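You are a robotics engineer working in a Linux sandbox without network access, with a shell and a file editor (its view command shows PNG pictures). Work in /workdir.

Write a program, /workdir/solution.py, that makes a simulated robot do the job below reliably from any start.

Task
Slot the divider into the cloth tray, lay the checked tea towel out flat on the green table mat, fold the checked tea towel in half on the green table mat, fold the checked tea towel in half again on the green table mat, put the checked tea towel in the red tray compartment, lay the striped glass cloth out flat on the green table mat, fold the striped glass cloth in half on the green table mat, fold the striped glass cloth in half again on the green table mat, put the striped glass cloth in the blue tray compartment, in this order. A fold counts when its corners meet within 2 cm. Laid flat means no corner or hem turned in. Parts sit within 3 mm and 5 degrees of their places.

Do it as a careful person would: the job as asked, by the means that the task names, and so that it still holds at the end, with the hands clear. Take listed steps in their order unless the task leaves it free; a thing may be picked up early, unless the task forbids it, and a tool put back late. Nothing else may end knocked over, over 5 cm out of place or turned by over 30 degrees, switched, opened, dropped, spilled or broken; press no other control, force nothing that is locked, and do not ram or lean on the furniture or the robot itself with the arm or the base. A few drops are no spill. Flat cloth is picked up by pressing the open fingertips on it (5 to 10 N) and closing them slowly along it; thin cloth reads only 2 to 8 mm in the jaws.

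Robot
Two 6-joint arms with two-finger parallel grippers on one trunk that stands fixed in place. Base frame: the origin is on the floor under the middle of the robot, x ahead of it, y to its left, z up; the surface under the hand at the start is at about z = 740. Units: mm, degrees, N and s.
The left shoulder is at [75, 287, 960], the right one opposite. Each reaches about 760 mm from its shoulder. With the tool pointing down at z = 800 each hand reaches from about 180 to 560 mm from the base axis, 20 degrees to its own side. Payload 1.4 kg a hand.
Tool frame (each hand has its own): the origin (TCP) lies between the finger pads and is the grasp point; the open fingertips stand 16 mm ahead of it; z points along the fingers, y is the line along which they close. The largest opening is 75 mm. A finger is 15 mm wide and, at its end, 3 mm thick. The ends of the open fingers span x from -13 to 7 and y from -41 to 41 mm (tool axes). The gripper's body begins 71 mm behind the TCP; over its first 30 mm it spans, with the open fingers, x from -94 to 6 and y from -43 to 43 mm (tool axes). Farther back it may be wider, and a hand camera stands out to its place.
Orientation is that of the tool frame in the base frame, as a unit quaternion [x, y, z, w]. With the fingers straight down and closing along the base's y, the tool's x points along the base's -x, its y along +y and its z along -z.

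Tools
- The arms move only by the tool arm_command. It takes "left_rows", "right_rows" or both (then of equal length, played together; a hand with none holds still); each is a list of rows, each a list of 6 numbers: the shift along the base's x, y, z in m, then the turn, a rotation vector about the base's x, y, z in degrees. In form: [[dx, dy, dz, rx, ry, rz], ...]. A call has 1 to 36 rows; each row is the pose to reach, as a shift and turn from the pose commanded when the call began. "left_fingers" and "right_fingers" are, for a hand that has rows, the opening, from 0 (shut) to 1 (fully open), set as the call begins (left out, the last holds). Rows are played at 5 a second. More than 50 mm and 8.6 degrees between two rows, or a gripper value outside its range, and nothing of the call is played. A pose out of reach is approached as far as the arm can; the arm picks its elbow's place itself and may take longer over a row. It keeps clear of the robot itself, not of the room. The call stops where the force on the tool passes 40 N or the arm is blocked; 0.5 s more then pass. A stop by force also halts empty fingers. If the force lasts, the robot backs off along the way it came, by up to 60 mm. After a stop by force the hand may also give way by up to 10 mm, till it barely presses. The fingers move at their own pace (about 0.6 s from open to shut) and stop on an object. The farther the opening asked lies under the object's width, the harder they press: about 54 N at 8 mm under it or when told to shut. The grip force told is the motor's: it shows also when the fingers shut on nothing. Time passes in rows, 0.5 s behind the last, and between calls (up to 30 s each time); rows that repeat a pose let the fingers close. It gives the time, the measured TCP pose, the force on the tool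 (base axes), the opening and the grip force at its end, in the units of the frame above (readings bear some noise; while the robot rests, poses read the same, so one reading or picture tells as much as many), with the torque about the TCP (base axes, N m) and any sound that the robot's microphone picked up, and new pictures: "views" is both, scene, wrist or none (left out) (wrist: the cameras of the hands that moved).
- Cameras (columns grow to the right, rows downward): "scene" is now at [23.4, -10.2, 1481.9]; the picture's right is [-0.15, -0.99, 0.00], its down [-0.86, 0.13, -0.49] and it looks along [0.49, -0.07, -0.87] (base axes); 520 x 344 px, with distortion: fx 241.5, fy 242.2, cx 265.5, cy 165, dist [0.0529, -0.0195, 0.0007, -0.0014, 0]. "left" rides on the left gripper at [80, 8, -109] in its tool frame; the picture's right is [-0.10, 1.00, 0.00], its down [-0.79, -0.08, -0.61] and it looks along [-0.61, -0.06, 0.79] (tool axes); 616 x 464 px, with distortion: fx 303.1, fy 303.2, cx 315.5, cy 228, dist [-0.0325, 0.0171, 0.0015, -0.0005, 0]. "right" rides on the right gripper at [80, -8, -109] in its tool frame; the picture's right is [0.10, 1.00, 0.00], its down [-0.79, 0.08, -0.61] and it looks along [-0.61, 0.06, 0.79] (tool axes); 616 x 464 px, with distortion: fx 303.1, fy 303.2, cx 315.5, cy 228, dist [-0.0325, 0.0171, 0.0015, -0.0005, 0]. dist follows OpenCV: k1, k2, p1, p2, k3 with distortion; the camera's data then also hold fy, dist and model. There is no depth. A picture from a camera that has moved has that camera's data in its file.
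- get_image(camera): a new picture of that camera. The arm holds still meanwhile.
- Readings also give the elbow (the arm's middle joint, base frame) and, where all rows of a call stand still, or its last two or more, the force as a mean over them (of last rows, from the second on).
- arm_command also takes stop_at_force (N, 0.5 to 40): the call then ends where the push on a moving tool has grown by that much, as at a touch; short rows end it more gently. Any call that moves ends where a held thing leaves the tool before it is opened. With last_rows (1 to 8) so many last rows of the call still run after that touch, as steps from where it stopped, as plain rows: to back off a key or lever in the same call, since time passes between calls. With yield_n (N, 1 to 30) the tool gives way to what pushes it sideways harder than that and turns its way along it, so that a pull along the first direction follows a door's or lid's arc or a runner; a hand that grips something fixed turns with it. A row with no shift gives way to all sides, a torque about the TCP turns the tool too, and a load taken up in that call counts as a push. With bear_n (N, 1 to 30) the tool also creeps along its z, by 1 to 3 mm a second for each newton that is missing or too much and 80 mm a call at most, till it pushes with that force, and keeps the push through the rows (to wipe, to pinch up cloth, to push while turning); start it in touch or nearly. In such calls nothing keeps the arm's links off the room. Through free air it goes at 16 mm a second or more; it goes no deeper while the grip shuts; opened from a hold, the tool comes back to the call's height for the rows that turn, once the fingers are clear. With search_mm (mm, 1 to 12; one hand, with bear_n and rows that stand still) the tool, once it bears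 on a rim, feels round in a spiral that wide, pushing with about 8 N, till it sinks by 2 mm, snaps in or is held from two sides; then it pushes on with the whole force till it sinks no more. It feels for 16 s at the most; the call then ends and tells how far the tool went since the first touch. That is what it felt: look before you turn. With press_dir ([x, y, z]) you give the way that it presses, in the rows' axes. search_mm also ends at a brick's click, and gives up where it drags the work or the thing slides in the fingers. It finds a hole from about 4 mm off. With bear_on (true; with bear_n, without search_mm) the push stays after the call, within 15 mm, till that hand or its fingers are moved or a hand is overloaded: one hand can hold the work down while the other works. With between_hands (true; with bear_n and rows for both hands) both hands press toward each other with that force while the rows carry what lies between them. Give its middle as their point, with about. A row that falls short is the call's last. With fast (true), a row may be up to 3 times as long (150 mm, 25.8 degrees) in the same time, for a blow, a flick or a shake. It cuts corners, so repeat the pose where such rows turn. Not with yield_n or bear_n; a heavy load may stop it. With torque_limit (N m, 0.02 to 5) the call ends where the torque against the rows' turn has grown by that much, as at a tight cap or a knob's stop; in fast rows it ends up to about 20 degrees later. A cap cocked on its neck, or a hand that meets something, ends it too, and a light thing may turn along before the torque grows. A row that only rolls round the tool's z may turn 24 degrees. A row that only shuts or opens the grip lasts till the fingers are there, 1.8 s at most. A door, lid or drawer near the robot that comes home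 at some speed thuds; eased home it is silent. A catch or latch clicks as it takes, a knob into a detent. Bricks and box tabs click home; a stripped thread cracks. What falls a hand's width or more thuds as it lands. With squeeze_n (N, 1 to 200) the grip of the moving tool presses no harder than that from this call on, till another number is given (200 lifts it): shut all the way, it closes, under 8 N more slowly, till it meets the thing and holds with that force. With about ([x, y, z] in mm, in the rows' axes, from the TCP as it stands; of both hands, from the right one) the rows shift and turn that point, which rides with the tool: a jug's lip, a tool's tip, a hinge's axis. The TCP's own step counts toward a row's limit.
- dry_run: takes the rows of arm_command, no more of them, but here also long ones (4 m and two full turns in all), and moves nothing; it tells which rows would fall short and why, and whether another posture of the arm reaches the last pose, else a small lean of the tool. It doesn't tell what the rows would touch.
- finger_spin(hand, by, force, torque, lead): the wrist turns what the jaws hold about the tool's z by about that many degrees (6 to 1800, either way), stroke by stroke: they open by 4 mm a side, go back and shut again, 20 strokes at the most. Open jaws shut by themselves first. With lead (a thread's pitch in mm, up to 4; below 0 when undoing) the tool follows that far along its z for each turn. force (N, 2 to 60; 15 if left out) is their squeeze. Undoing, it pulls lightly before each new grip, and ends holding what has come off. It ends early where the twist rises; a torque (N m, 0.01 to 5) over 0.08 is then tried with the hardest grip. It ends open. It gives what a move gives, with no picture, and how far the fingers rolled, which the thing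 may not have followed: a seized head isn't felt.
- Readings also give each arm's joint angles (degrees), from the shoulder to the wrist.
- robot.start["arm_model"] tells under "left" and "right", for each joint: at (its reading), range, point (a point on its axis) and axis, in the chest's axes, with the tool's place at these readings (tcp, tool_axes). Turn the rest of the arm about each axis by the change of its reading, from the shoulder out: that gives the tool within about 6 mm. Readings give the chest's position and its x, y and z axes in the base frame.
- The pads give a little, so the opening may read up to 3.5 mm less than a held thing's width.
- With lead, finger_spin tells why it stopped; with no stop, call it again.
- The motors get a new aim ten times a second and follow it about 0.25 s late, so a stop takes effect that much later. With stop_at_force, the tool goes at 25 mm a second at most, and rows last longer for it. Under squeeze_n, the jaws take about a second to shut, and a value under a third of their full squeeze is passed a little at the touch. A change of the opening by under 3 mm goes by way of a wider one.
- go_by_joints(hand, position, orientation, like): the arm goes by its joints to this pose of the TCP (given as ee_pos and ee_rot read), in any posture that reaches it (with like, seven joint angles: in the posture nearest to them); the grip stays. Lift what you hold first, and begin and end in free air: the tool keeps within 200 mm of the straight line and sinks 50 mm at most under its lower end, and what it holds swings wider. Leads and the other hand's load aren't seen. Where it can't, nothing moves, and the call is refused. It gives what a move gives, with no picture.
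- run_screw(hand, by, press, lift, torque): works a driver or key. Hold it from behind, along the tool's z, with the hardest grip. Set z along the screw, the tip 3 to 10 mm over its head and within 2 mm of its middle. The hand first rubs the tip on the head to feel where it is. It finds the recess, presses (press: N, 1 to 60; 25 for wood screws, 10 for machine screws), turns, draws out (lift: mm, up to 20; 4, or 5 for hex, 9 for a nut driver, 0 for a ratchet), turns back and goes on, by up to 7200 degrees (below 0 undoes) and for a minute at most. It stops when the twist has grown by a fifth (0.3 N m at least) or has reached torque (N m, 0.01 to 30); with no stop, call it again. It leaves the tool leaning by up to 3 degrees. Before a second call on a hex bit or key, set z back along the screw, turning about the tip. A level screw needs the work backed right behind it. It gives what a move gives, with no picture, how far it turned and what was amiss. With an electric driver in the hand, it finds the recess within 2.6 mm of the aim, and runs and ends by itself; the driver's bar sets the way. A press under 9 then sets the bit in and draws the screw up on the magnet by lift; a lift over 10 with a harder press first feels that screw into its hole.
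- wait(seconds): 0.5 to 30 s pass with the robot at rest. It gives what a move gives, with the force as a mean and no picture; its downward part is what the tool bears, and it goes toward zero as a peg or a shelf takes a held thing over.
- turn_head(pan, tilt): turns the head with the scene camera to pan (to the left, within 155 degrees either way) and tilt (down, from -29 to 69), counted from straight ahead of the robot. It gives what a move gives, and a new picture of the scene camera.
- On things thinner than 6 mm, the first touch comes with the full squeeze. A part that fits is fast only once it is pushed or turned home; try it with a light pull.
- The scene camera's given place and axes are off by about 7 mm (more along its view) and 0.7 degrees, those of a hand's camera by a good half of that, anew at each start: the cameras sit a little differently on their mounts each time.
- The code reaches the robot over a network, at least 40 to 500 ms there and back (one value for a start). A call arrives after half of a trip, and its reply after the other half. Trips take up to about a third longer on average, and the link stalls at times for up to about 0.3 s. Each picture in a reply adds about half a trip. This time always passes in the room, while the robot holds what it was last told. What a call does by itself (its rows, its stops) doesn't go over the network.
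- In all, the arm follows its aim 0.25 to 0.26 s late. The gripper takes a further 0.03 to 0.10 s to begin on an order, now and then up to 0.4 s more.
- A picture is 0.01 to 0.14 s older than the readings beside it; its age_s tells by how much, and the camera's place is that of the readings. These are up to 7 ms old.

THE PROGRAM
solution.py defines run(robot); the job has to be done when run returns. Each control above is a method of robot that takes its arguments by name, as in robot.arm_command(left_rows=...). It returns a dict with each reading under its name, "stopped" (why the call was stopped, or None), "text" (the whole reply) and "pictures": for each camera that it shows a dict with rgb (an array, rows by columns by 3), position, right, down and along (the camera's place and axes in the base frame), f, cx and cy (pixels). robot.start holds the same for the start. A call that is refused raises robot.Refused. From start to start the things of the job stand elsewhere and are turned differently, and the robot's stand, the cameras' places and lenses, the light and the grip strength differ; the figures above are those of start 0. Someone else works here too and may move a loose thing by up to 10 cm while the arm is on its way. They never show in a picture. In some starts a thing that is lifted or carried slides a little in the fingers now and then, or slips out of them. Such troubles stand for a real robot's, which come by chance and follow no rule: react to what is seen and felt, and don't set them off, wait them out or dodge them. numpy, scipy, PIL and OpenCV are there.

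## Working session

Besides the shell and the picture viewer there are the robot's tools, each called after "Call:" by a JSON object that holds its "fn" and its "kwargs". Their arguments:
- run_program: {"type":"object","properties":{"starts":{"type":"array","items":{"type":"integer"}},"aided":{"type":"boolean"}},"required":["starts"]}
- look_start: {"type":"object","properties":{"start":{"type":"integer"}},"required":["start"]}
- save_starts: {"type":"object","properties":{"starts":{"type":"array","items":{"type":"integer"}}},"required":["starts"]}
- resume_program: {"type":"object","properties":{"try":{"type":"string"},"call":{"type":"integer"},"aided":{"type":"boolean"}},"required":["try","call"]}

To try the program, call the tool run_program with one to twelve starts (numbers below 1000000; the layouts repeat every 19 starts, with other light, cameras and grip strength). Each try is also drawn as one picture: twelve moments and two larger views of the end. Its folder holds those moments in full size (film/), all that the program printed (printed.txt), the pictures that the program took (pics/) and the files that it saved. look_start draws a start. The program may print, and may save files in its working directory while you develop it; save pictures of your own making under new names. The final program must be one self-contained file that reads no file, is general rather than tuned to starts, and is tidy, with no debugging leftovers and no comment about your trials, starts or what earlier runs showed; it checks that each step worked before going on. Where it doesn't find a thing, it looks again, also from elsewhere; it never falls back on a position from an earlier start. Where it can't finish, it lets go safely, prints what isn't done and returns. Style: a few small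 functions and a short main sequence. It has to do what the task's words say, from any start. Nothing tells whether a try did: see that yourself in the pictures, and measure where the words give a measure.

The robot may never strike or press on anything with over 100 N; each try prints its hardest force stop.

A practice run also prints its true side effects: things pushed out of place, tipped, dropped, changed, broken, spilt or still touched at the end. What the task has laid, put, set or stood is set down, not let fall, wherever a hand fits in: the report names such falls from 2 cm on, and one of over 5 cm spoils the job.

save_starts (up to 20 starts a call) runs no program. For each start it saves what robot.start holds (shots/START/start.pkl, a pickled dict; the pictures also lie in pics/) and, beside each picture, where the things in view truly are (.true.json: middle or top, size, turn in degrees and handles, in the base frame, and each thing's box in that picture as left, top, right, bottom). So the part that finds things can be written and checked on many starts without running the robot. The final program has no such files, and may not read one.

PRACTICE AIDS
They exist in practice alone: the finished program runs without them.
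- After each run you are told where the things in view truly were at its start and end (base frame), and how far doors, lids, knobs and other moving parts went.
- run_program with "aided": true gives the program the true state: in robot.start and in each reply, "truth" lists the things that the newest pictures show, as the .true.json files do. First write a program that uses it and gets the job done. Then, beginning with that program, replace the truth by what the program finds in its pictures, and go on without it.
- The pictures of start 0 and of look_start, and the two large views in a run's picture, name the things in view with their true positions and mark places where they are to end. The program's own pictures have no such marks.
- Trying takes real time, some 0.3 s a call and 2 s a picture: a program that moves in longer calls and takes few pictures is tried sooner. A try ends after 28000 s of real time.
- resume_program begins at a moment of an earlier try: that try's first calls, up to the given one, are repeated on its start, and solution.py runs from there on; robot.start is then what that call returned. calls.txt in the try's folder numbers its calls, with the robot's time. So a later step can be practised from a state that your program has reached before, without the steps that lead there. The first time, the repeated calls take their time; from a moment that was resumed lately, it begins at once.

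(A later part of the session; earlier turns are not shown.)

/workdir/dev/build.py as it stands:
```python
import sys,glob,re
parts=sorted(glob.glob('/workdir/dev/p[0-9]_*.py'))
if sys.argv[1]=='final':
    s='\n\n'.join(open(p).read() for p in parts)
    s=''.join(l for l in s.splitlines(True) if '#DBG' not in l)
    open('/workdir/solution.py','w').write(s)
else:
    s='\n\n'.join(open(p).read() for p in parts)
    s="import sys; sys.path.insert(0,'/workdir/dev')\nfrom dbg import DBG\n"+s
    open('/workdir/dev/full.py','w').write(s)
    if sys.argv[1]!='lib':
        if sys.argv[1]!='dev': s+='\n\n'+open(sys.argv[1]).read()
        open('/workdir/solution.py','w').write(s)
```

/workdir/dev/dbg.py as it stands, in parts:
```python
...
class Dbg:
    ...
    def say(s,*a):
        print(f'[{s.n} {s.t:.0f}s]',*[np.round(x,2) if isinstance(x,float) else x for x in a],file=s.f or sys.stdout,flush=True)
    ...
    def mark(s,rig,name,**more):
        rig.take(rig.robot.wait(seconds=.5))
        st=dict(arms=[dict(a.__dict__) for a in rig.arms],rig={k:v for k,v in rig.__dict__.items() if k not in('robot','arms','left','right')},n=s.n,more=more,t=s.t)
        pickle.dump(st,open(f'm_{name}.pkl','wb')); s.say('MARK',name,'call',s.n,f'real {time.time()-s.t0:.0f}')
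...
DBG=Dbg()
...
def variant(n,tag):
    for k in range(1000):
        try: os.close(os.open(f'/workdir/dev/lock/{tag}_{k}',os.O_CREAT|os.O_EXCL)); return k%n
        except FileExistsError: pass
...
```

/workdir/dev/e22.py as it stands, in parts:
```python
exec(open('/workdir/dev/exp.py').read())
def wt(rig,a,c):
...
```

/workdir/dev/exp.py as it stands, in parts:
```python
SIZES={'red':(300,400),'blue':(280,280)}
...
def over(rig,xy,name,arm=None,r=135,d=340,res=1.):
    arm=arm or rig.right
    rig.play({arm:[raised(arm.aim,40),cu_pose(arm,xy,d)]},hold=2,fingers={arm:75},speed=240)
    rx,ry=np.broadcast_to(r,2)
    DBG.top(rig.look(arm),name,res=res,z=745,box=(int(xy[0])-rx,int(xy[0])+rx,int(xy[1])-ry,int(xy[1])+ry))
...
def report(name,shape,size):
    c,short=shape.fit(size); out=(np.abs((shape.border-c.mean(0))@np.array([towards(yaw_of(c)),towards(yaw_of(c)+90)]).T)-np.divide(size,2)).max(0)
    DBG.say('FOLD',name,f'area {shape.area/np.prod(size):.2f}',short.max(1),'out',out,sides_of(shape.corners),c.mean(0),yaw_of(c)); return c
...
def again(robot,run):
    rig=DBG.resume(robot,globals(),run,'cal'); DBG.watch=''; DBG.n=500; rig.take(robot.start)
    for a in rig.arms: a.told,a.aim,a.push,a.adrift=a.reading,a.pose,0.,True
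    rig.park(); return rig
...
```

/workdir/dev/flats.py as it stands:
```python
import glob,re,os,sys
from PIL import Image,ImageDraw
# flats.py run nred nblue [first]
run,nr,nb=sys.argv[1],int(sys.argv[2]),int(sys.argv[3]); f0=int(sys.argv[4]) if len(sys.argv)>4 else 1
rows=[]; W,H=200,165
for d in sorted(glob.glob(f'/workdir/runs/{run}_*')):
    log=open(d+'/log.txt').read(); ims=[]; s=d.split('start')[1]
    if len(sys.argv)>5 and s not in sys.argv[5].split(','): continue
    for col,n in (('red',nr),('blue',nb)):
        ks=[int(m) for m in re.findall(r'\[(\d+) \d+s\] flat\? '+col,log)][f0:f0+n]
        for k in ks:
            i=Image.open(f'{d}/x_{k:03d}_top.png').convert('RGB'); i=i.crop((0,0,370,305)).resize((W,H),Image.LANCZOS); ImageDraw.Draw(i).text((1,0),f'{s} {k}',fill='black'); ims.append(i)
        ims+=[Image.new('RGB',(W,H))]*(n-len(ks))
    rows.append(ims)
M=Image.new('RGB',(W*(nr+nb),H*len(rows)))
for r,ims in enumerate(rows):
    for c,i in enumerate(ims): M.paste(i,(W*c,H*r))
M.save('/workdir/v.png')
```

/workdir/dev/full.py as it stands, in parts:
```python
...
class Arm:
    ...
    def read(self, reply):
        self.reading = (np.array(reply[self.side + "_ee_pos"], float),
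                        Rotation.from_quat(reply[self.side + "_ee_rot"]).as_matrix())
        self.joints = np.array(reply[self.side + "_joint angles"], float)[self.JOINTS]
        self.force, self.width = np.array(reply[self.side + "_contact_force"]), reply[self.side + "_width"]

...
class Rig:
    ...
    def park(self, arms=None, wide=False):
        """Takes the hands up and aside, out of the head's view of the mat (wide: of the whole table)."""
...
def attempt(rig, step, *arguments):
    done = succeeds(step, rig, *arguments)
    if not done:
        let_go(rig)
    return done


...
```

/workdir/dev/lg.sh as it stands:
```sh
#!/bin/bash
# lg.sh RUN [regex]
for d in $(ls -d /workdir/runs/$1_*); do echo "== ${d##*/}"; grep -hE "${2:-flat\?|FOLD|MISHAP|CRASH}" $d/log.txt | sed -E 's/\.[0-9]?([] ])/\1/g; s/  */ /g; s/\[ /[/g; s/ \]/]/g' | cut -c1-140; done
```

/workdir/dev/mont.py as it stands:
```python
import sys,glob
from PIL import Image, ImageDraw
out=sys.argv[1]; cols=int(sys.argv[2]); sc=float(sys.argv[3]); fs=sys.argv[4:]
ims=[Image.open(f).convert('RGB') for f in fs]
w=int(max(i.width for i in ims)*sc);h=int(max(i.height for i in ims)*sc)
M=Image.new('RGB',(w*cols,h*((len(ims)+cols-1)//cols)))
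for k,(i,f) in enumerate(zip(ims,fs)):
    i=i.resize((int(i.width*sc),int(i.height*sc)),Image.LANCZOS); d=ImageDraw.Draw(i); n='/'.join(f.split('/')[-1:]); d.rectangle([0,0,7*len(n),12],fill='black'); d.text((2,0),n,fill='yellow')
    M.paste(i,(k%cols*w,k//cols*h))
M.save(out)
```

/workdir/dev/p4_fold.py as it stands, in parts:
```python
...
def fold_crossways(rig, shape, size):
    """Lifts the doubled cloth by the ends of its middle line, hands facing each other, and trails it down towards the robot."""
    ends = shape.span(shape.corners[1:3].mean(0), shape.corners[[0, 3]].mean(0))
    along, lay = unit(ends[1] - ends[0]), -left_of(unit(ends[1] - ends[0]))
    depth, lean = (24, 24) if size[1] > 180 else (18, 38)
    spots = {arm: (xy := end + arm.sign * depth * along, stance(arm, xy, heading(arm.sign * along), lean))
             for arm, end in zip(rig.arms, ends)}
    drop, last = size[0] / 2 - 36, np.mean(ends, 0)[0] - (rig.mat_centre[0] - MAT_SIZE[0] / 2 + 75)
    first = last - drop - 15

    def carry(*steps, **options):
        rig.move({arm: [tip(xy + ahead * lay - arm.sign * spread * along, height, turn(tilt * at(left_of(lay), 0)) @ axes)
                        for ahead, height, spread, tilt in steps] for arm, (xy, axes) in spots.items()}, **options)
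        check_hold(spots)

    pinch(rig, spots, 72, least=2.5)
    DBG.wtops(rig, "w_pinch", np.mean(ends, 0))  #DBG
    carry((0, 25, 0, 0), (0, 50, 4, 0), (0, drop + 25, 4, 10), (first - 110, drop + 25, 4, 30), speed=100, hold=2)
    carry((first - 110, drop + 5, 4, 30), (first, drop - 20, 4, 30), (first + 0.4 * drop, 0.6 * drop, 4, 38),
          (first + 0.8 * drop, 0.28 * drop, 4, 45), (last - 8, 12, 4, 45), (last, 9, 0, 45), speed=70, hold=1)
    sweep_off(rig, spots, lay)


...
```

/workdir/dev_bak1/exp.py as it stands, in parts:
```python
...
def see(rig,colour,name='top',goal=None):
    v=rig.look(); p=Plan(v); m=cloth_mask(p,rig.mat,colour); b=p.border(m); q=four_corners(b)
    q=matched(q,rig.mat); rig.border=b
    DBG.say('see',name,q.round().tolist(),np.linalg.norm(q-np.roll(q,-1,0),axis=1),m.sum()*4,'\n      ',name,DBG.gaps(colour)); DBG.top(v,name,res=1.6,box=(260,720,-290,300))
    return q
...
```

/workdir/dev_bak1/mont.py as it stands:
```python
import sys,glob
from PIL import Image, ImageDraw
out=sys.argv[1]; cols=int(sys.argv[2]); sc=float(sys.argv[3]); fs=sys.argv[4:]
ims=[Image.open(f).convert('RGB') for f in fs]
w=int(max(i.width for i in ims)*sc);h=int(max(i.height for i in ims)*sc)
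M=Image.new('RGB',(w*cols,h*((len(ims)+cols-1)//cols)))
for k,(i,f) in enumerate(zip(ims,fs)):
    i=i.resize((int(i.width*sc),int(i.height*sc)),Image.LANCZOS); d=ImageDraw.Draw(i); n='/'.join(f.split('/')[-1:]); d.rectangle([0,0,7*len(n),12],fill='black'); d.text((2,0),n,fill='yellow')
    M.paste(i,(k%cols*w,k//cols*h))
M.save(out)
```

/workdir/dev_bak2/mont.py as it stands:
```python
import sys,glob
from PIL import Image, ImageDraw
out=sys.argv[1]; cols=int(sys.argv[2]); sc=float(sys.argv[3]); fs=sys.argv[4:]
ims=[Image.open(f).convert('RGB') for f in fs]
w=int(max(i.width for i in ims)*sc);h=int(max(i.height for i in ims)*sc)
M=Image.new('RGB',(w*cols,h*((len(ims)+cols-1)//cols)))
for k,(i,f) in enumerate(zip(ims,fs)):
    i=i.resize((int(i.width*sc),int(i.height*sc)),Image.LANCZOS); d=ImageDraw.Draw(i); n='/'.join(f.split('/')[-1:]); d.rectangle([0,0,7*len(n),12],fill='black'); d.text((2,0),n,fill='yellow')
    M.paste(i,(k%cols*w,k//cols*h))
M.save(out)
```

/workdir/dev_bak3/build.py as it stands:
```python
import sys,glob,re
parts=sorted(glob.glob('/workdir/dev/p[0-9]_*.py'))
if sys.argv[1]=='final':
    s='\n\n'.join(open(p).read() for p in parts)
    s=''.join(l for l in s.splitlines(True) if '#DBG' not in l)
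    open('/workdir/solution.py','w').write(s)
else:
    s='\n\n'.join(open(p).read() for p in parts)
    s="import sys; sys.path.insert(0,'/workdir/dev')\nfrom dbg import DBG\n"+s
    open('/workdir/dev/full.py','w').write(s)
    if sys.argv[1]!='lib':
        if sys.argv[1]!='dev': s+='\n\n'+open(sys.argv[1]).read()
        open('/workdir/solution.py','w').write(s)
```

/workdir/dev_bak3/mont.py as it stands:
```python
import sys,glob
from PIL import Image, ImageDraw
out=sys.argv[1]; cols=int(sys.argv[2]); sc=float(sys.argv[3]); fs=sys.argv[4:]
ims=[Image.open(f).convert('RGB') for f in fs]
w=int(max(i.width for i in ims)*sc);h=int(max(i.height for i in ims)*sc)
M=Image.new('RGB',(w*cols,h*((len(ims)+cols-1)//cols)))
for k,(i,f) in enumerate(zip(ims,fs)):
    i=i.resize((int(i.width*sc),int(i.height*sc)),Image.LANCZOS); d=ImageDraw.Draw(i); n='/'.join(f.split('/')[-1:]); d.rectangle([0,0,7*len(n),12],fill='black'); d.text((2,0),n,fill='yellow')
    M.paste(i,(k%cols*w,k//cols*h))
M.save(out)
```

View /workdir/v.png

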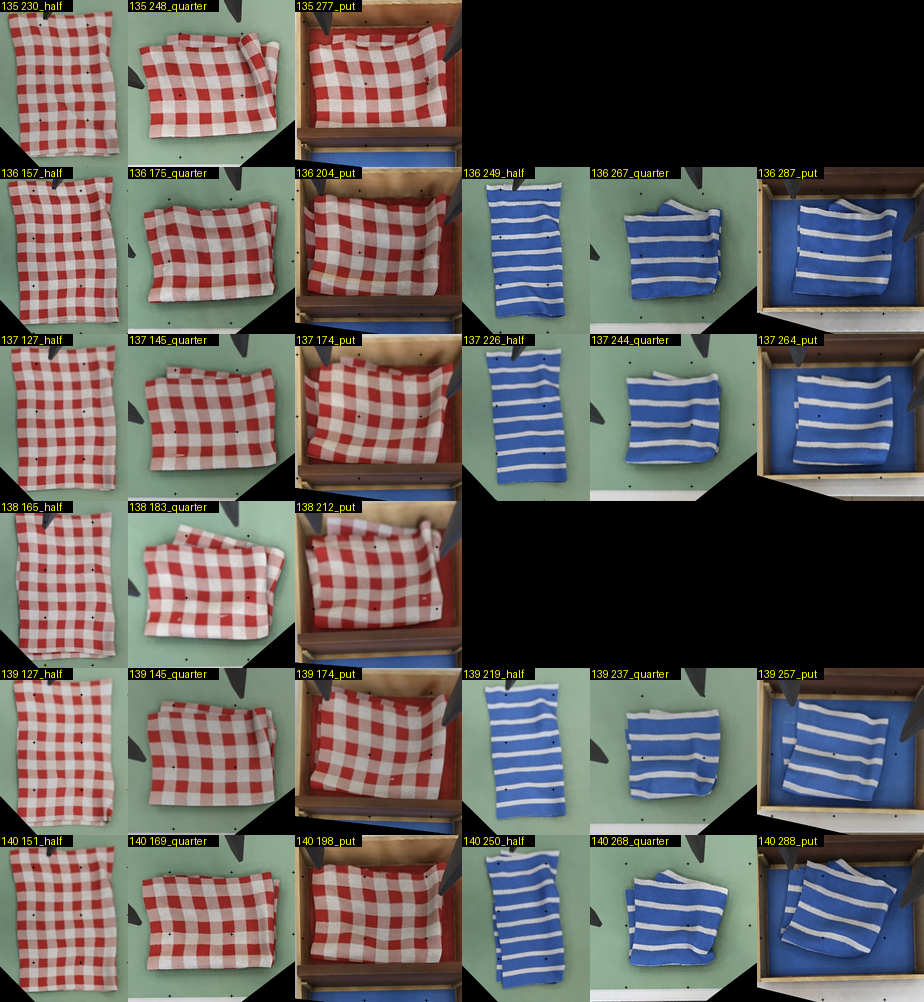

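```bash
cd /workdir; grep -h MARK runs/047_start137/log.txt; sed -i 's/near, far = near + 26 \* along + 2 \* lay, far - 24 \* along + 7 \* lay .*/near, far = near + 26 * along + DBG.o[0] * lay, far - 24 * along + DBG.o[1] * lay/; s/spots = {arm: (xy := end + arm.sign \* depth \* along, stance/spots = {arm: (xy := end + arm.sign * depth * along + DBG.o[2] * lay, stance/; /DBG.wtops(rig, "w_pinch"/d' dev/p4_fold.py; echo 'Dbg.o=[0,0,0]' >> dev/dbg.py
cat > dev/e23.py <<'E'
exec(open('/workdir/dev/exp.py').read())
@guarded
def run(robot):
    V=DBG.variant(99,'r'); rig=again(robot,'047_start137'); L,R=rig.arms
    DBG.o=[(0,0,0),(-4,-4,4),(4,4,-4),(-8,-8,8)][V%4]; DBG.say('VARIANT',str(DBG.o).replace(' ',''))
    colour='red' if V<4 else 'blue'; size=SIZES[colour]
    shape=see(rig,colour); report('flat',shape,size)
    if not attempt(rig,fold_sideways,shape,size): return
    size=size[0],size[1]/2
    shape=see(rig,colour); q=report('half',shape,size); over(rig,q.mean(0),'half',L,(175,135),420,1.)
    rig.park(); DBG.mark(rig,'half'+colour)
    if not attempt(rig,fold_crossways,shape,size): return
    size=size[0]/2,size[1]
    shape=see(rig,colour); q=report('quarter',shape,size); over(rig,q.mean(0),'quarter',res=.8)
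E
python3 dev/build.py dev/e23.py
```

```text
[53 68s] MARK cal call 53 real 89
[107 189s] MARK flatred call 107 real 286
[129 246s] MARK halfred call 129 real 386
[147 292s] MARK quarterred call 147 real 478
[206 425s] MARK flatblue call 206 real 746
[228 479s] MARK halfblue call 228 real 847
[246 526s] MARK quarterblue call 246 real 944
```

Call:
{"fn": "resume_program", "kwargs": {"try": "047_start137", "call": 107}}

```text
start 137: the program ran to its end; ended at 287 s after 41 calls; force stops 0; side effects: none; picture: runs/049_start137/film.png
truly, at the start (base frame, mm): cloth tray middle [499.0, -427.0, 760.0], turned -89.0 degrees; tray divider middle [570.0, -261.0, 766.0], turned -1.0 degrees; checked tea towel middle [607.0, 301.0, 754.0]; green table mat top [575.0, -30.0, 741.0], turned -90.0 degrees; red tray compartment top [597.0, -425.0, 746.0], turned -89.0 degrees; striped glass cloth middle [398.0, 305.0, 750.0]; blue tray compartment top [401.0, -428.0, 746.0], turned -89.0 degrees; lemon curd jar middle [385.0, -660.0, 766.0], turned -90.0 degrees; plum jam jar middle [375.0, -755.0, 766.0], turned -90.0 degrees; shortbread box middle [505.0, -660.0, 756.0], turned 3.0 degrees; fudge box middle [490.0, -750.0, 755.0], turned -4.0 degrees
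truly, at the end (base frame, mm): cloth tray middle [499.0, -427.0, 760.0], turned -89.0 degrees; tray divider middle [498.0, -426.0, 772.0], turned -89.0 degrees; checked tea towel middle [429.0, -79.0, 750.0]; green table mat top [575.0, -30.0, 741.0], turned -90.0 degrees; striped glass cloth middle [399.0, 304.0, 750.0]; blue tray compartment top [401.0, -428.0, 746.0], turned -89.0 degrees
```

Call:
{"fn": "resume_program", "kwargs": {"try": "047_start137", "call": 107}}

```text
start 137: the program ran to its end; ended at 288 s after 41 calls; force stops 0; side effects: none; picture: runs/050_start137/film.png
truly, at the start (base frame, mm): cloth tray middle [499.0, -427.0, 760.0], turned -89.0 degrees; tray divider middle [570.0, -261.0, 766.0], turned -1.0 degrees; checked tea towel middle [607.0, 301.0, 754.0]; green table mat top [575.0, -30.0, 741.0], turned -90.0 degrees; red tray compartment top [597.0, -425.0, 746.0], turned -89.0 degrees; striped glass cloth middle [398.0, 305.0, 750.0]; blue tray compartment top [401.0, -428.0, 746.0], turned -89.0 degrees; lemon curd jar middle [385.0, -660.0, 766.0], turned -90.0 degrees; plum jam jar middle [375.0, -755.0, 766.0], turned -90.0 degrees; shortbread box middle [505.0, -660.0, 756.0], turned 3.0 degrees; fudge box middle [490.0, -750.0, 755.0], turned -4.0 degrees
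truly, at the end (base frame, mm): cloth tray middle [499.0, -427.0, 760.0], turned -89.0 degrees; tray divider middle [498.0, -426.0, 772.0], turned -89.0 degrees; checked tea towel middle [416.0, -60.0, 747.0]; green table mat top [575.0, -30.0, 741.0], turned -90.0 degrees; red tray compartment top [597.0, -425.0, 746.0], turned -89.0 degrees; striped glass cloth middle [399.0, 304.0, 750.0]; blue tray compartment top [401.0, -428.0, 746.0], turned -89.0 degrees
```

Call:
{"fn": "resume_program", "kwargs": {"try": "047_start137", "call": 107}}

```text
start 137: the program ran to its end; ended at 287 s after 41 calls; force stops 0; side effects: none; picture: runs/051_start137/film.png
truly, at the start (base frame, mm): cloth tray middle [499.0, -427.0, 760.0], turned -89.0 degrees; tray divider middle [570.0, -261.0, 766.0], turned -1.0 degrees; checked tea towel middle [607.0, 301.0, 754.0]; green table mat top [575.0, -30.0, 741.0], turned -90.0 degrees; red tray compartment top [597.0, -425.0, 746.0], turned -89.0 degrees; striped glass cloth middle [398.0, 305.0, 750.0]; blue tray compartment top [401.0, -428.0, 746.0], turned -89.0 degrees; lemon curd jar middle [385.0, -660.0, 766.0], turned -90.0 degrees; plum jam jar middle [375.0, -755.0, 766.0], turned -90.0 degrees; shortbread box middle [505.0, -660.0, 756.0], turned 3.0 degrees; fudge box middle [490.0, -750.0, 755.0], turned -4.0 degrees
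truly, at the end (base frame, mm): cloth tray middle [499.0, -427.0, 760.0], turned -89.0 degrees; tray divider middle [498.0, -426.0, 772.0], turned -89.0 degrees; checked tea towel middle [420.0, -58.0, 747.0]; green table mat top [575.0, -30.0, 741.0], turned -90.0 degrees; red tray compartment top [597.0, -425.0, 746.0], turned -89.0 degrees; striped glass cloth middle [399.0, 304.0, 750.0]; blue tray compartment top [401.0, -428.0, 746.0], turned -89.0 degrees
```

Call:
{"fn": "resume_program", "kwargs": {"try": "047_start137", "call": 107}}

```text
start 137: the program ran to its end; ended at 288 s after 41 calls; force stops 0; side effects: none; picture: runs/052_start137/film.png
truly, at the start (base frame, mm): cloth tray middle [499.0, -427.0, 760.0], turned -89.0 degrees; tray divider middle [570.0, -261.0, 766.0], turned -1.0 degrees; checked tea towel middle [607.0, 301.0, 754.0]; green table mat top [575.0, -30.0, 741.0], turned -90.0 degrees; red tray compartment top [597.0, -425.0, 746.0], turned -89.0 degrees; striped glass cloth middle [398.0, 305.0, 750.0]; blue tray compartment top [401.0, -428.0, 746.0], turned -89.0 degrees; lemon curd jar middle [385.0, -660.0, 766.0], turned -90.0 degrees; plum jam jar middle [375.0, -755.0, 766.0], turned -90.0 degrees; shortbread box middle [505.0, -660.0, 756.0], turned 3.0 degrees; fudge box middle [490.0, -750.0, 755.0], turned -4.0 degrees
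truly, at the end (base frame, mm): cloth tray middle [499.0, -427.0, 760.0], turned -89.0 degrees; tray divider middle [498.0, -426.0, 772.0], turned -89.0 degrees; checked tea towel middle [382.0, -36.0, 747.0]; green table mat top [575.0, -30.0, 741.0], turned -90.0 degrees; red tray compartment top [597.0, -425.0, 746.0], turned -89.0 degrees; striped glass cloth middle [399.0, 304.0, 750.0]; blue tray compartment top [401.0, -428.0, 746.0], turned -89.0 degrees
```

```bash
cd /workdir; for r in 049 050 051 052; do dev/lg.sh $r 'VARI|FOLD|MISH|CRASH'; done; PER=2 python3 dev/rows.py 049-052 'half|quarter' 1
```

```text
== 049_start137
[503 188s] VARIANT (0,0,0)
[505 190s] FOLD flat area 1.01 [10 3 8 10] out [8 6] [393 307 395 305] [466 -44] -3.14
[523 239s] FOLD half area 1.05 [19 3 7 19] out [14 5] [184 298 201 288] [481 -67] -2.85
[539 283s] FOLD quarter area 1.26 [7 7 6 6] out [39 17] [216 159 186 155] [432 -77] -6.5
== 050_start137
[503 188s] VARIANT (-4,-4,4)
[505 190s] FOLD flat area 1.01 [8 3 8 10] out [8 6] [386 307 395 302] [466 -44] -3.16
[523 238s] FOLD half area 1.05 [4 11 11 10] out [13 6] [198 316 180 295] [465 -62] 1.73
[539 284s] FOLD quarter area 1.13 [5 7 7 6] out [13 9] [201 166 186 151] [420 -66] 2.79
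== 051_start137
[503 188s] VARIANT (4,4,-4)
[505 190s] FOLD flat area 1.01 [8 3 8 10] out [8 6] [386 307 395 302] [466 -44] -3.16
[523 238s] FOLD half area 1.03 [13 6 6 16] out [12 4] [191 300 199 290] [483 -73] -5.42
[539 283s] FOLD quarter area 1.10 [2 1 11 11] out [8 13] [217 151 191 146] [423 -65] -8.13
== 052_start137
[503 188s] VARIANT (-8,-8,8)
[505 190s] FOLD flat area 1.01 [8 3 8 10] out [8 6] [386 307 395 302] [466 -44] -3.16
[523 239s] FOLD half area 1.00 [12 17 17 12] out [13 2] [181 317 183 304] [471 -58] -3.85
[539 283s] FOLD quarter area 1.09 [10 7 11 11] out [16 3] [181 164 181 170] [390 -47] 9.13
(1216, 700)
```

View /workdir/v.png

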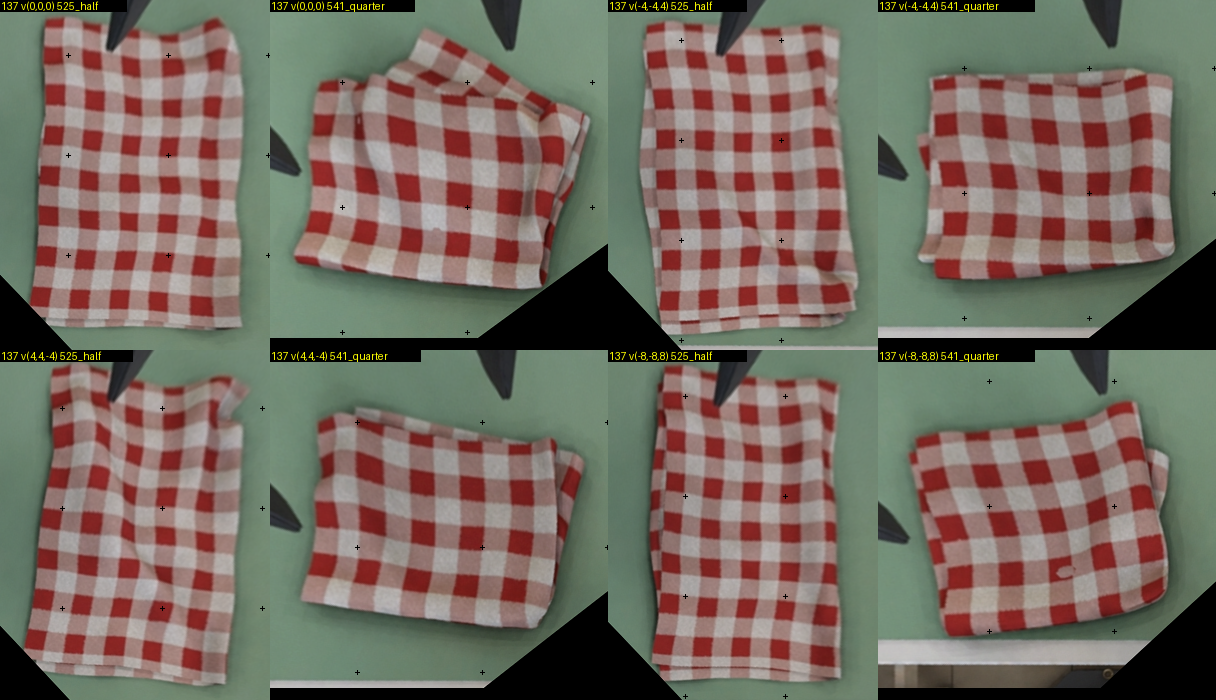

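```bash
cd /workdir; for r in 017 029 040 047; do for d in runs/${r}_*; do echo -n "${d##*/} "; ls -l --time-style=+%H:%M:%S -tr $d | awk 'NR==2{a=$6} {b=$6} END{printf "%s-%s ",a,b}'; grep -h MARK $d/log.txt | tail -1 | cut -c1-60; echo; done | grep .; done; for r in 049 050 051 052; do grep -h MARK runs/${r}_*/log.txt; done
```

```text
017_start20 00:00:00-17:30:54 [28 32s] MARK calr call 28 real 38
017_start21 00:00:00-17:31:35 [28 34s] MARK calr call 28 real 36
017_start22 00:00:00-17:31:43 [28 34s] MARK calr call 28 real 37
017_start23 00:00:00-17:30:00 
017_start24 00:00:00-17:30:59 [28 34s] MARK calr call 28 real 38
017_start25 00:00:00-17:31:06 [28 43s] MARK calr call 28 real 42
017_start26 00:00:00-17:31:57 [28 47s] MARK calr call 28 real 42
017_start27 00:00:00-17:32:13 [28 35s] MARK calr call 28 real 41
017_start28 00:00:00-17:31:27 [28 34s] MARK calr call 28 real 39
017_start29 00:00:00-17:31:18 [28 34s] MARK calr call 28 real 39
017_start30 00:00:00-17:31:37 [28 32s] MARK calr call 28 real 38
017_start31 00:00:00-17:31:34 [28 32s] MARK calr call 28 real 35
029_start0 00:00:00-19:01:35 [53 68s] MARK cal call 53 real 139
029_start1 00:00:00-19:14:46 [135 307s] MARK quarter call 135 real 933
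029_start10 00:00:00-19:12:29 [123 237s] MARK half call 123 real 826
029_start2 00:00:00-19:02:37 [53 66s] MARK cal call 53 real 126
029_start3 00:00:00-19:14:02 [135 301s] MARK quarter call 135 real 951
029_start4 00:00:00-19:01:44 [53 67s] MARK cal call 53 real 138
029_start5 00:00:00-19:13:41 [135 272s] MARK quarter call 135 real 1025
029_start6 00:00:00-19:00:59 [53 62s] MARK cal call 53 real 138
029_start7 00:00:00-19:00:46 [53 68s] MARK cal call 53 real 143
029_start9 00:00:00-19:12:20 [114 227s] MARK quarter call 114 real 825
040_start129 00:00:00-22:13:54 [53 76s] MARK cal call 53 real 72
040_start130 00:00:00-22:17:02 [53 60s] MARK cal call 53 real 66
040_start131 00:00:00-22:15:08 [53 71s] MARK cal call 53 real 69
040_start132 00:00:00-22:17:21 [53 65s] MARK cal call 53 real 62
040_start133 00:00:00-22:12:58 [77 88s] MARK cal call 77 real 94
040_start134 00:00:00-22:13:26 [53 63s] MARK cal call 53 real 62
047_start135 00:00:00-23:59:29 [250 558s] MARK quarterred call 250 real 1158
047_start136 00:00:00-23:54:58 [269 642s] MARK quarterblue call 269 real 1090
047_start137 00:00:00-23:51:25 [246 526s] MARK quarterblue call 246 real 944
047_start138 00:00:00-00:01:29 [185 354s] MARK quarterred call 185 real 597
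047_start139 00:00:00-23:51:21 [239 510s] MARK quarterblue call 239 real 932
047_start140 00:00:00-23:52:59 [270 541s] MARK quarterblue call 270 real 1047
[527 247s] MARK halfred call 527 real 440
[527 247s] MARK halfred call 527 real 83
[527 247s] MARK halfred call 527 real 126
[527 247s] MARK halfred call 527 real 85
```

```bash
cd /workdir; sed -n '/MARK halfred/,$p' runs/049_start137/log.txt | cut -c1-200; for r in 050 051 052; do grep -E 'fold_cross|pinch' runs/${r}_*/log.txt | tail -4 | cut -c1-200; done
```

```text
[527 247s] MARK halfred call 527 real 440
[528 251s]   . touch |l [488.2   9.8 787.3] e[0.8 0.3 3.9] Fz1 w71.8 t0.1 |r [ 477.6 -147.5  785.3] e[ 1.  -1.2  1.9] Fz2 w72.1 t-0.4 
[529 253s]   . touch |l [489.   11.2 769.8] e[1.6 1.7 3.3] Fz2 w71.8 t0.1 |r [ 477.8 -146.8  768.8] e[ 1.2 -0.4  2.4] Fz0 w72.1 t-0.2 
[530 255s]   . touch |l [483.2  12.9 758.9] e[-2.5  5.  -1.6] Fz7 w71.8 t-0.7 |r [ 472.  -148.2  759. ] e[-3.5 -2.3 -1.4] Fz7 w72.0 t0.6 
[531 261s]   . pinch.grip |l [483.   11.4 758.8] e[-2.8  3.6 -1.7] Fz7 w13.7 t-0.6 |r [ 474.8 -146.2  759. ] e[-0.7 -0.3 -1.5] Fz7 w6.5 t0.3 
[532 263s]   . pinch.grip |l [483.2  11.6 758.7] e[-2.5  3.8 -1.7] Fz7 w10.2 t-0.5 |r [ 475.4 -146.2  759.3] e[-0.1 -0.2 -1.1] Fz6 w3.1 t0.2 
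[533 268s]   . fold_crossways |l [601.6   5.3 896. ] e[-2.3 -0.3  0.9] Fz0 w10.3 t28.5 |r [ 588.3 -157.1  893.2] e[-4.4  1.2 -2. ] Fz0 w2.8 t-27.8 
[534 274s]   . fold_crossways |l [363.6  17.7 764. ] e[ 2.  -0.5  1.7] Fz1 w10.2 t40.6 |r [ 353.4 -136.2  764.3] e[2.5 1.6 2. ] Fz2 w2.9 t-40.6 
[535 276s]   . sweep_off |l [355.9  19.2 761.2] e[ 0.3  0.6 -1.1] Fz-0 w18.0 t40.5 |r [ 345.8 -135.9  762.7] e[0.9 1.4 0.4] Fz0 w17.8 t-40.6 
[536 277s]   . sweep_off |l [326.8  20.5 783.9] e[ 1.2 -0.1 -0.5] Fz-3 w18.0 t40.3 |r [ 316.3 -134.7  783.9] e[ 1.4  0.5 -0.5] Fz-3 w17.8 t-40.5 
[537 278s]   . sweep_off |l [320.1  22.6 820. ] e[ 0.4  1.5 -2.3] Fz-5 w45.1 t40.2 |r [ 308.6 -136.1  821.1] e[-0.4 -1.2 -1.2] Fz-4 w45.1 t-40.3 
[538 283s]   . see.park |l [324.3 356.4 960.1] e[0.2 0.1 0.1] Fz-1 w45.1 t0.2 |r [ 323.5 -355.3  960.1] e[-0.6  0.7  0.1] Fz-1 w45.1 t0.0 
[539 283s] FOLD quarter area 1.26 [7.8 7.8 6.1 6.1] out [39.5 17.7] [216.8 159.6 186.9 155.6] [432.  -77.2] -6.5
[540 286s]   . over |r [ 389.5 -107.9  944.7] e[-0.5 -0.2  0.8] Fz-0 w74.9 t0.0 
[531 262s]   . pinch.grip |l [452.9  20.5 758.9] e[-2.8  3.1 -1.6] Fz7 w14.8 t-0.5 |r [ 466.9 -136.8  759. ] e[ 1.8 -0.4 -1.4] Fz8 w3.4 t-0.2 
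[532 263s]   . pinch.grip |l [455.   20.  759.2] e[-0.8  2.7 -1.3] Fz7 w3.3 t-0.1 |r [ 466.9 -136.7  759. ] e[ 1.8 -0.3 -1.4] Fz6 w2.8 t-0.2 
[533 268s]   . fold_crossways |l [586.1  28.4 894.2] e[-3.2 -1.2 -0.9] Fz1 w3.3 t28.2 |r [ 596.7 -130.9  894.5] e[-2.6  1.8 -0.6] Fz1 w2.8 t-28.0 
[534 274s]   . fold_crossways |l [348.7   8.9 764.8] e[ 1.3 -1.9  2.4] Fz2 w3.3 t40.5 |r [ 359.5 -142.3  764.4] e[2.6 1.4 2. ] Fz2 w2.8 t-40.7 
[531 262s]   . pinch.grip |l [498.6   1.5 758.9] e[-2.2  2.2 -1.6] Fz6 w5.9 t-0.4 |r [ 477.1 -151.   758.9] e[-2.1 -1.4 -1.6] Fz6 w5.1 t0.5 
[532 264s]   . pinch.grip |l [498.6   1.6 758.8] e[-2.2  2.3 -1.6] Fz6 w4.8 t-0.6 |r [ 477.4 -150.5  758.9] e[-1.8 -0.9 -1.6] Fz7 w3.2 t0.5 
[533 268s]   . fold_crossways |l [608.  -10.8 894.4] e[-4.4  1.1 -0.8] Fz0 w4.4 t28.0 |r [ 586.9 -167.5  893.4] e[-3.8  1.9 -1.7] Fz-0 w3.2 t-27.8 
[534 274s]   . fold_crossways |l [372.2  16.9 763.5] e[ 0.7 -0.5  1.1] Fz2 w4.4 t40.4 |r [ 353.2 -130.7  764. ] e[2.4 1.5 1.7] Fz3 w3.2 t-40.6 
[531 262s]   . pinch.grip |l [461.9  16.7 759.5] e[-2.6  2.8 -1. ] Fz8 w13.9 t-0.5 |r [ 460.5 -128.1  759.2] e[-2.6 -0.5 -1.2] Fz7 w11.6 t0.6 
[532 263s]   . pinch.grip |l [462.9  16.  759.8] e[-1.6  2.2 -0.7] Fz6 w5.2 t-0.4 |r [ 459.9 -127.3  759.5] e[-3.3  0.3 -1. ] Fz7 w3.0 t0.6 
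[533 268s]   . fold_crossways |l [586.7  17.5 893.6] e[-4.4  0.  -1.5] Fz-2 w5.3 t27.9 |r [ 586.6 -131.2  893.2] e[-3.5  1.6 -1.9] Fz0 w3.0 t-27.9 
[534 275s]   . fold_crossways |l [349.1  13.9 764.2] e[ 0.8 -1.   1.9] Fz0 w5.2 t40.5 |r [ 350.6 -125.4  765.2] e[3.1 2.  2.9] Fz2 w3.0 t-40.9 
```

View /workdir/runs/049_start137/film.png

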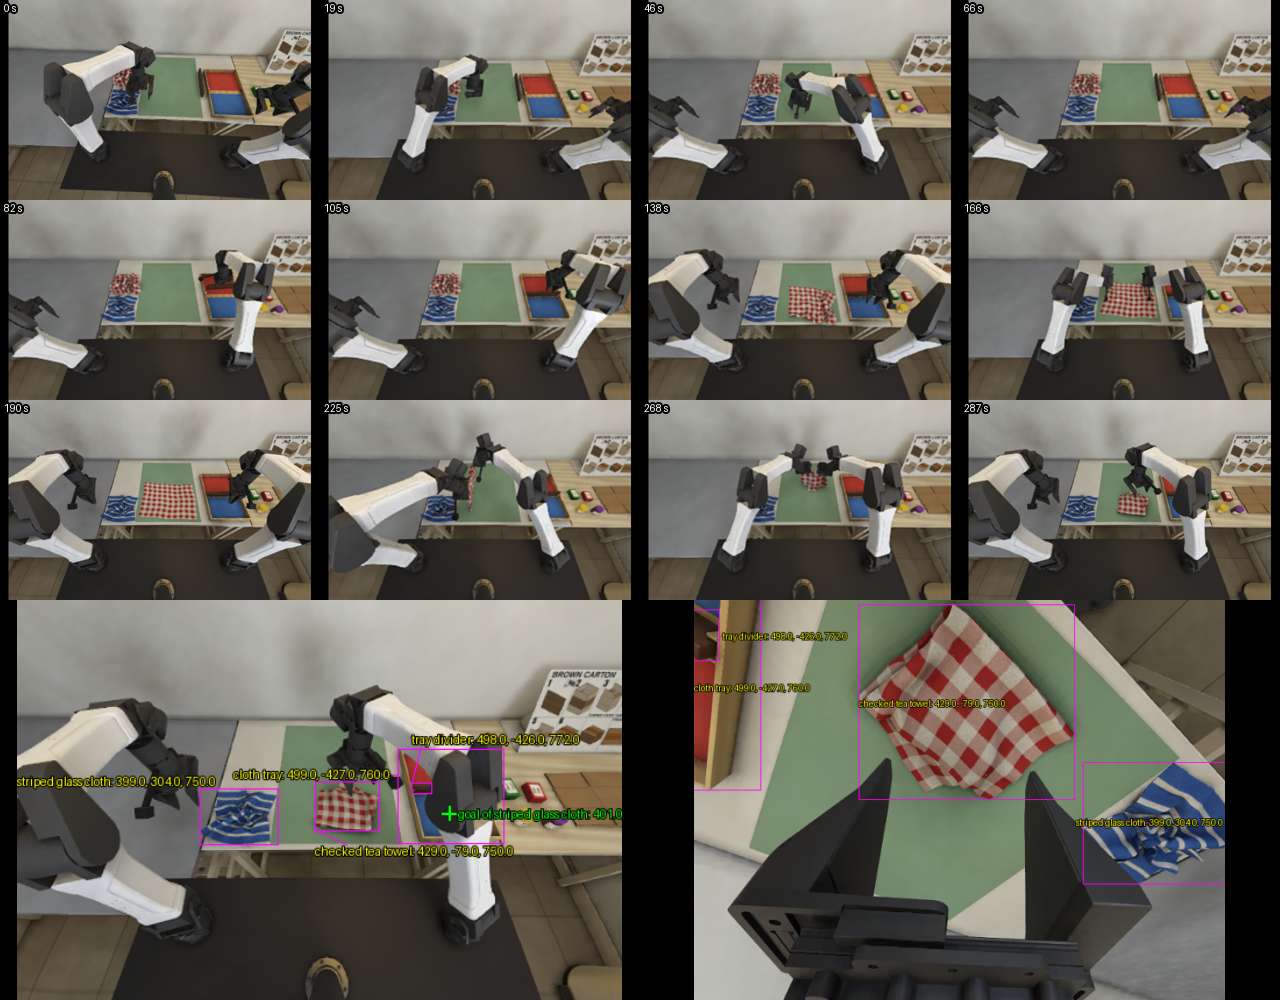

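```bash
cd /workdir; python3 dev/mont.py v.png 2 1.2 runs/049_start137/x_525_left.png runs/050_start137/x_525_left.png runs/051_start137/x_525_left.png runs/052_start137/x_525_left.png; python3 dev/mont.py v1.png 1 1 runs/048_start134/x_*_p.png
```

```text
(no output)
```

View /workdir/v.png

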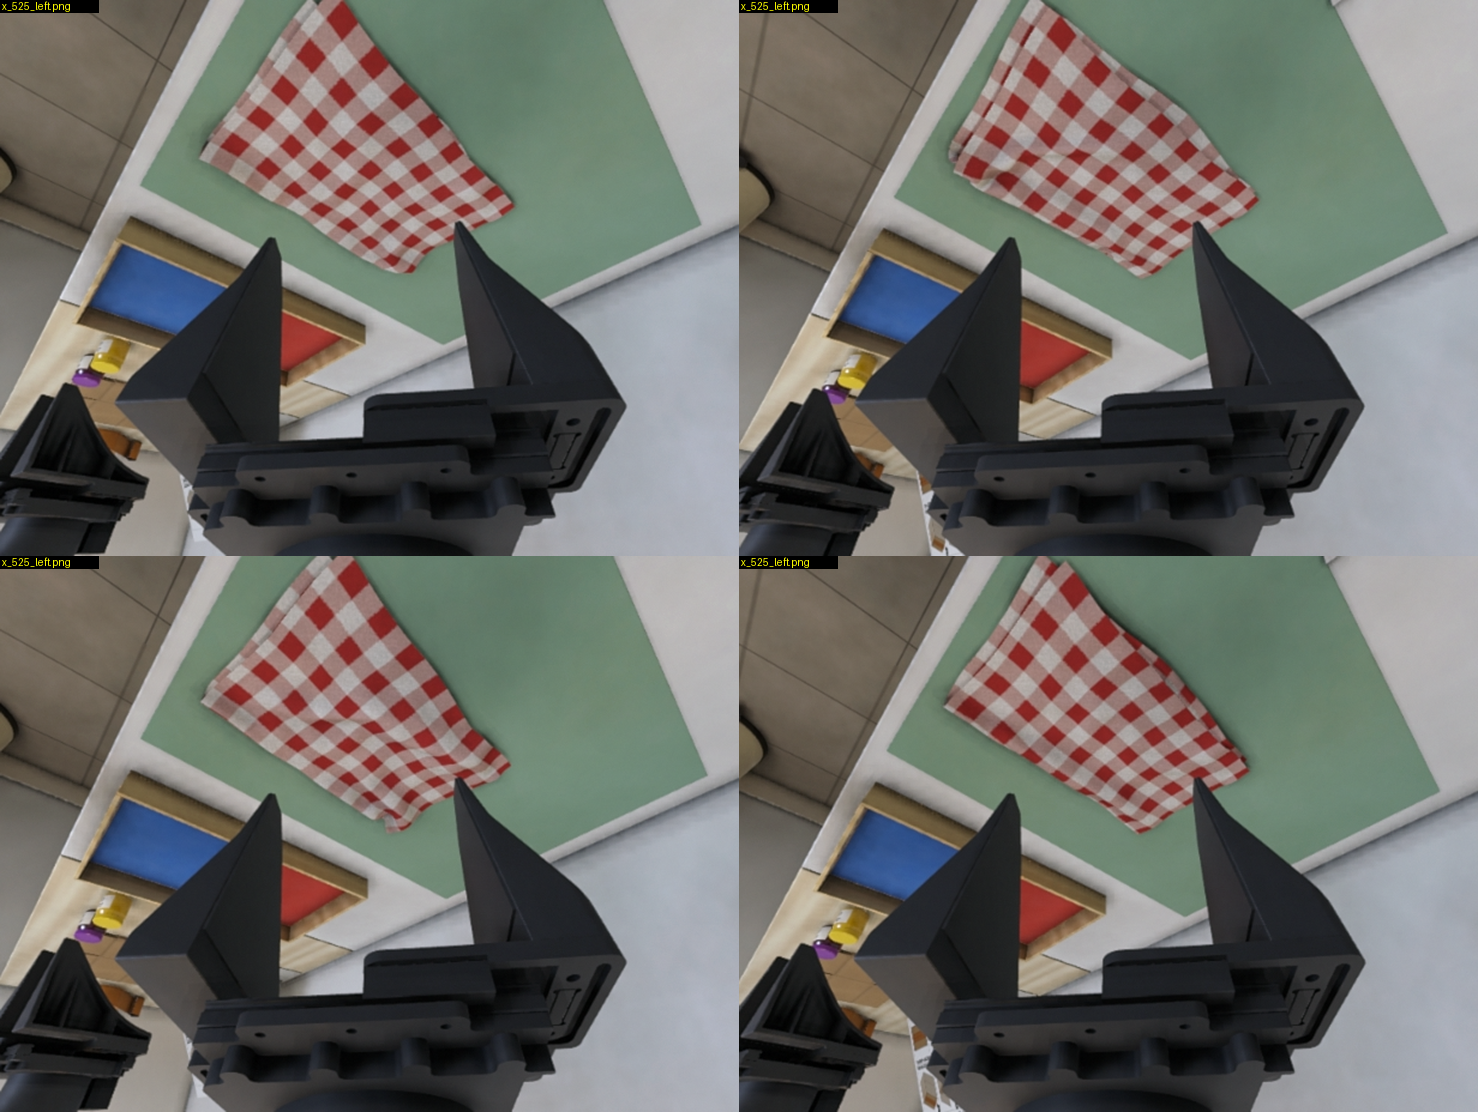

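View /workdir/v1.png

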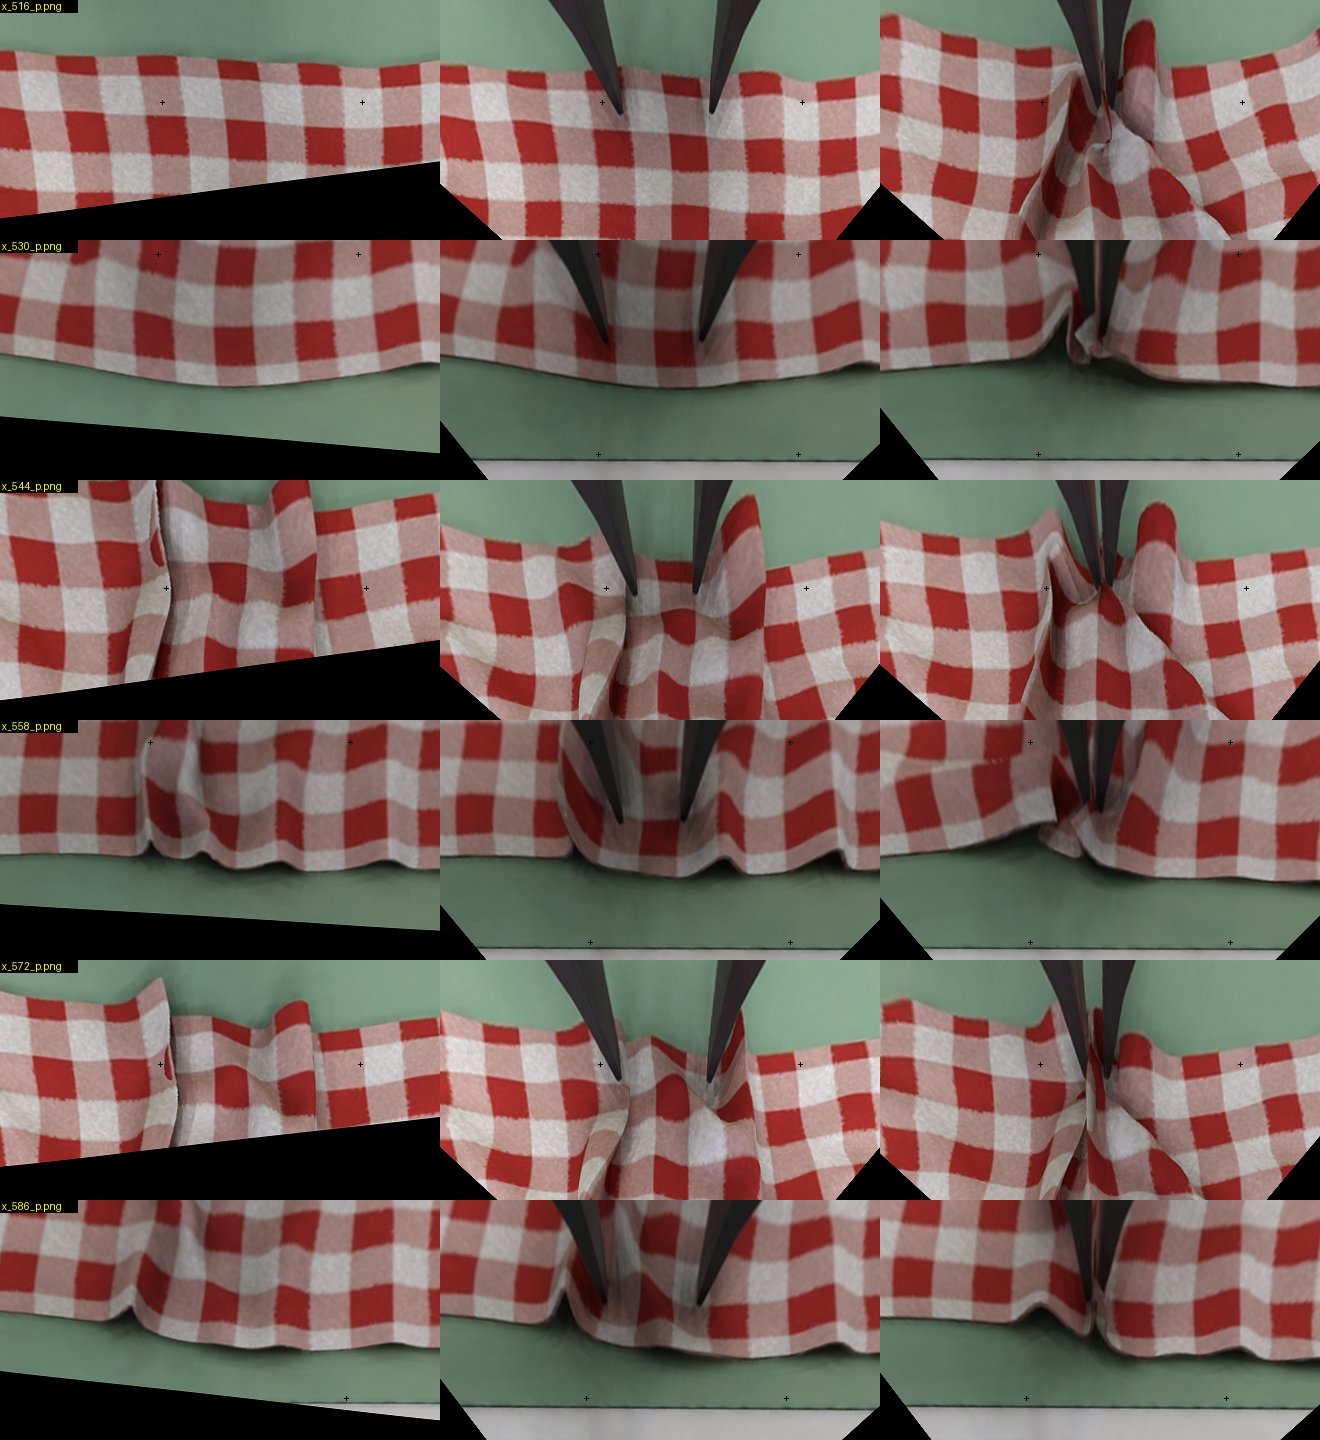

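```bash
cd /workdir; python3 dev/flats.py 040 5 4 0; cp v.png v1.png; python3 dev/flats.py 047 5 4 0
```

```text
(no output)
```

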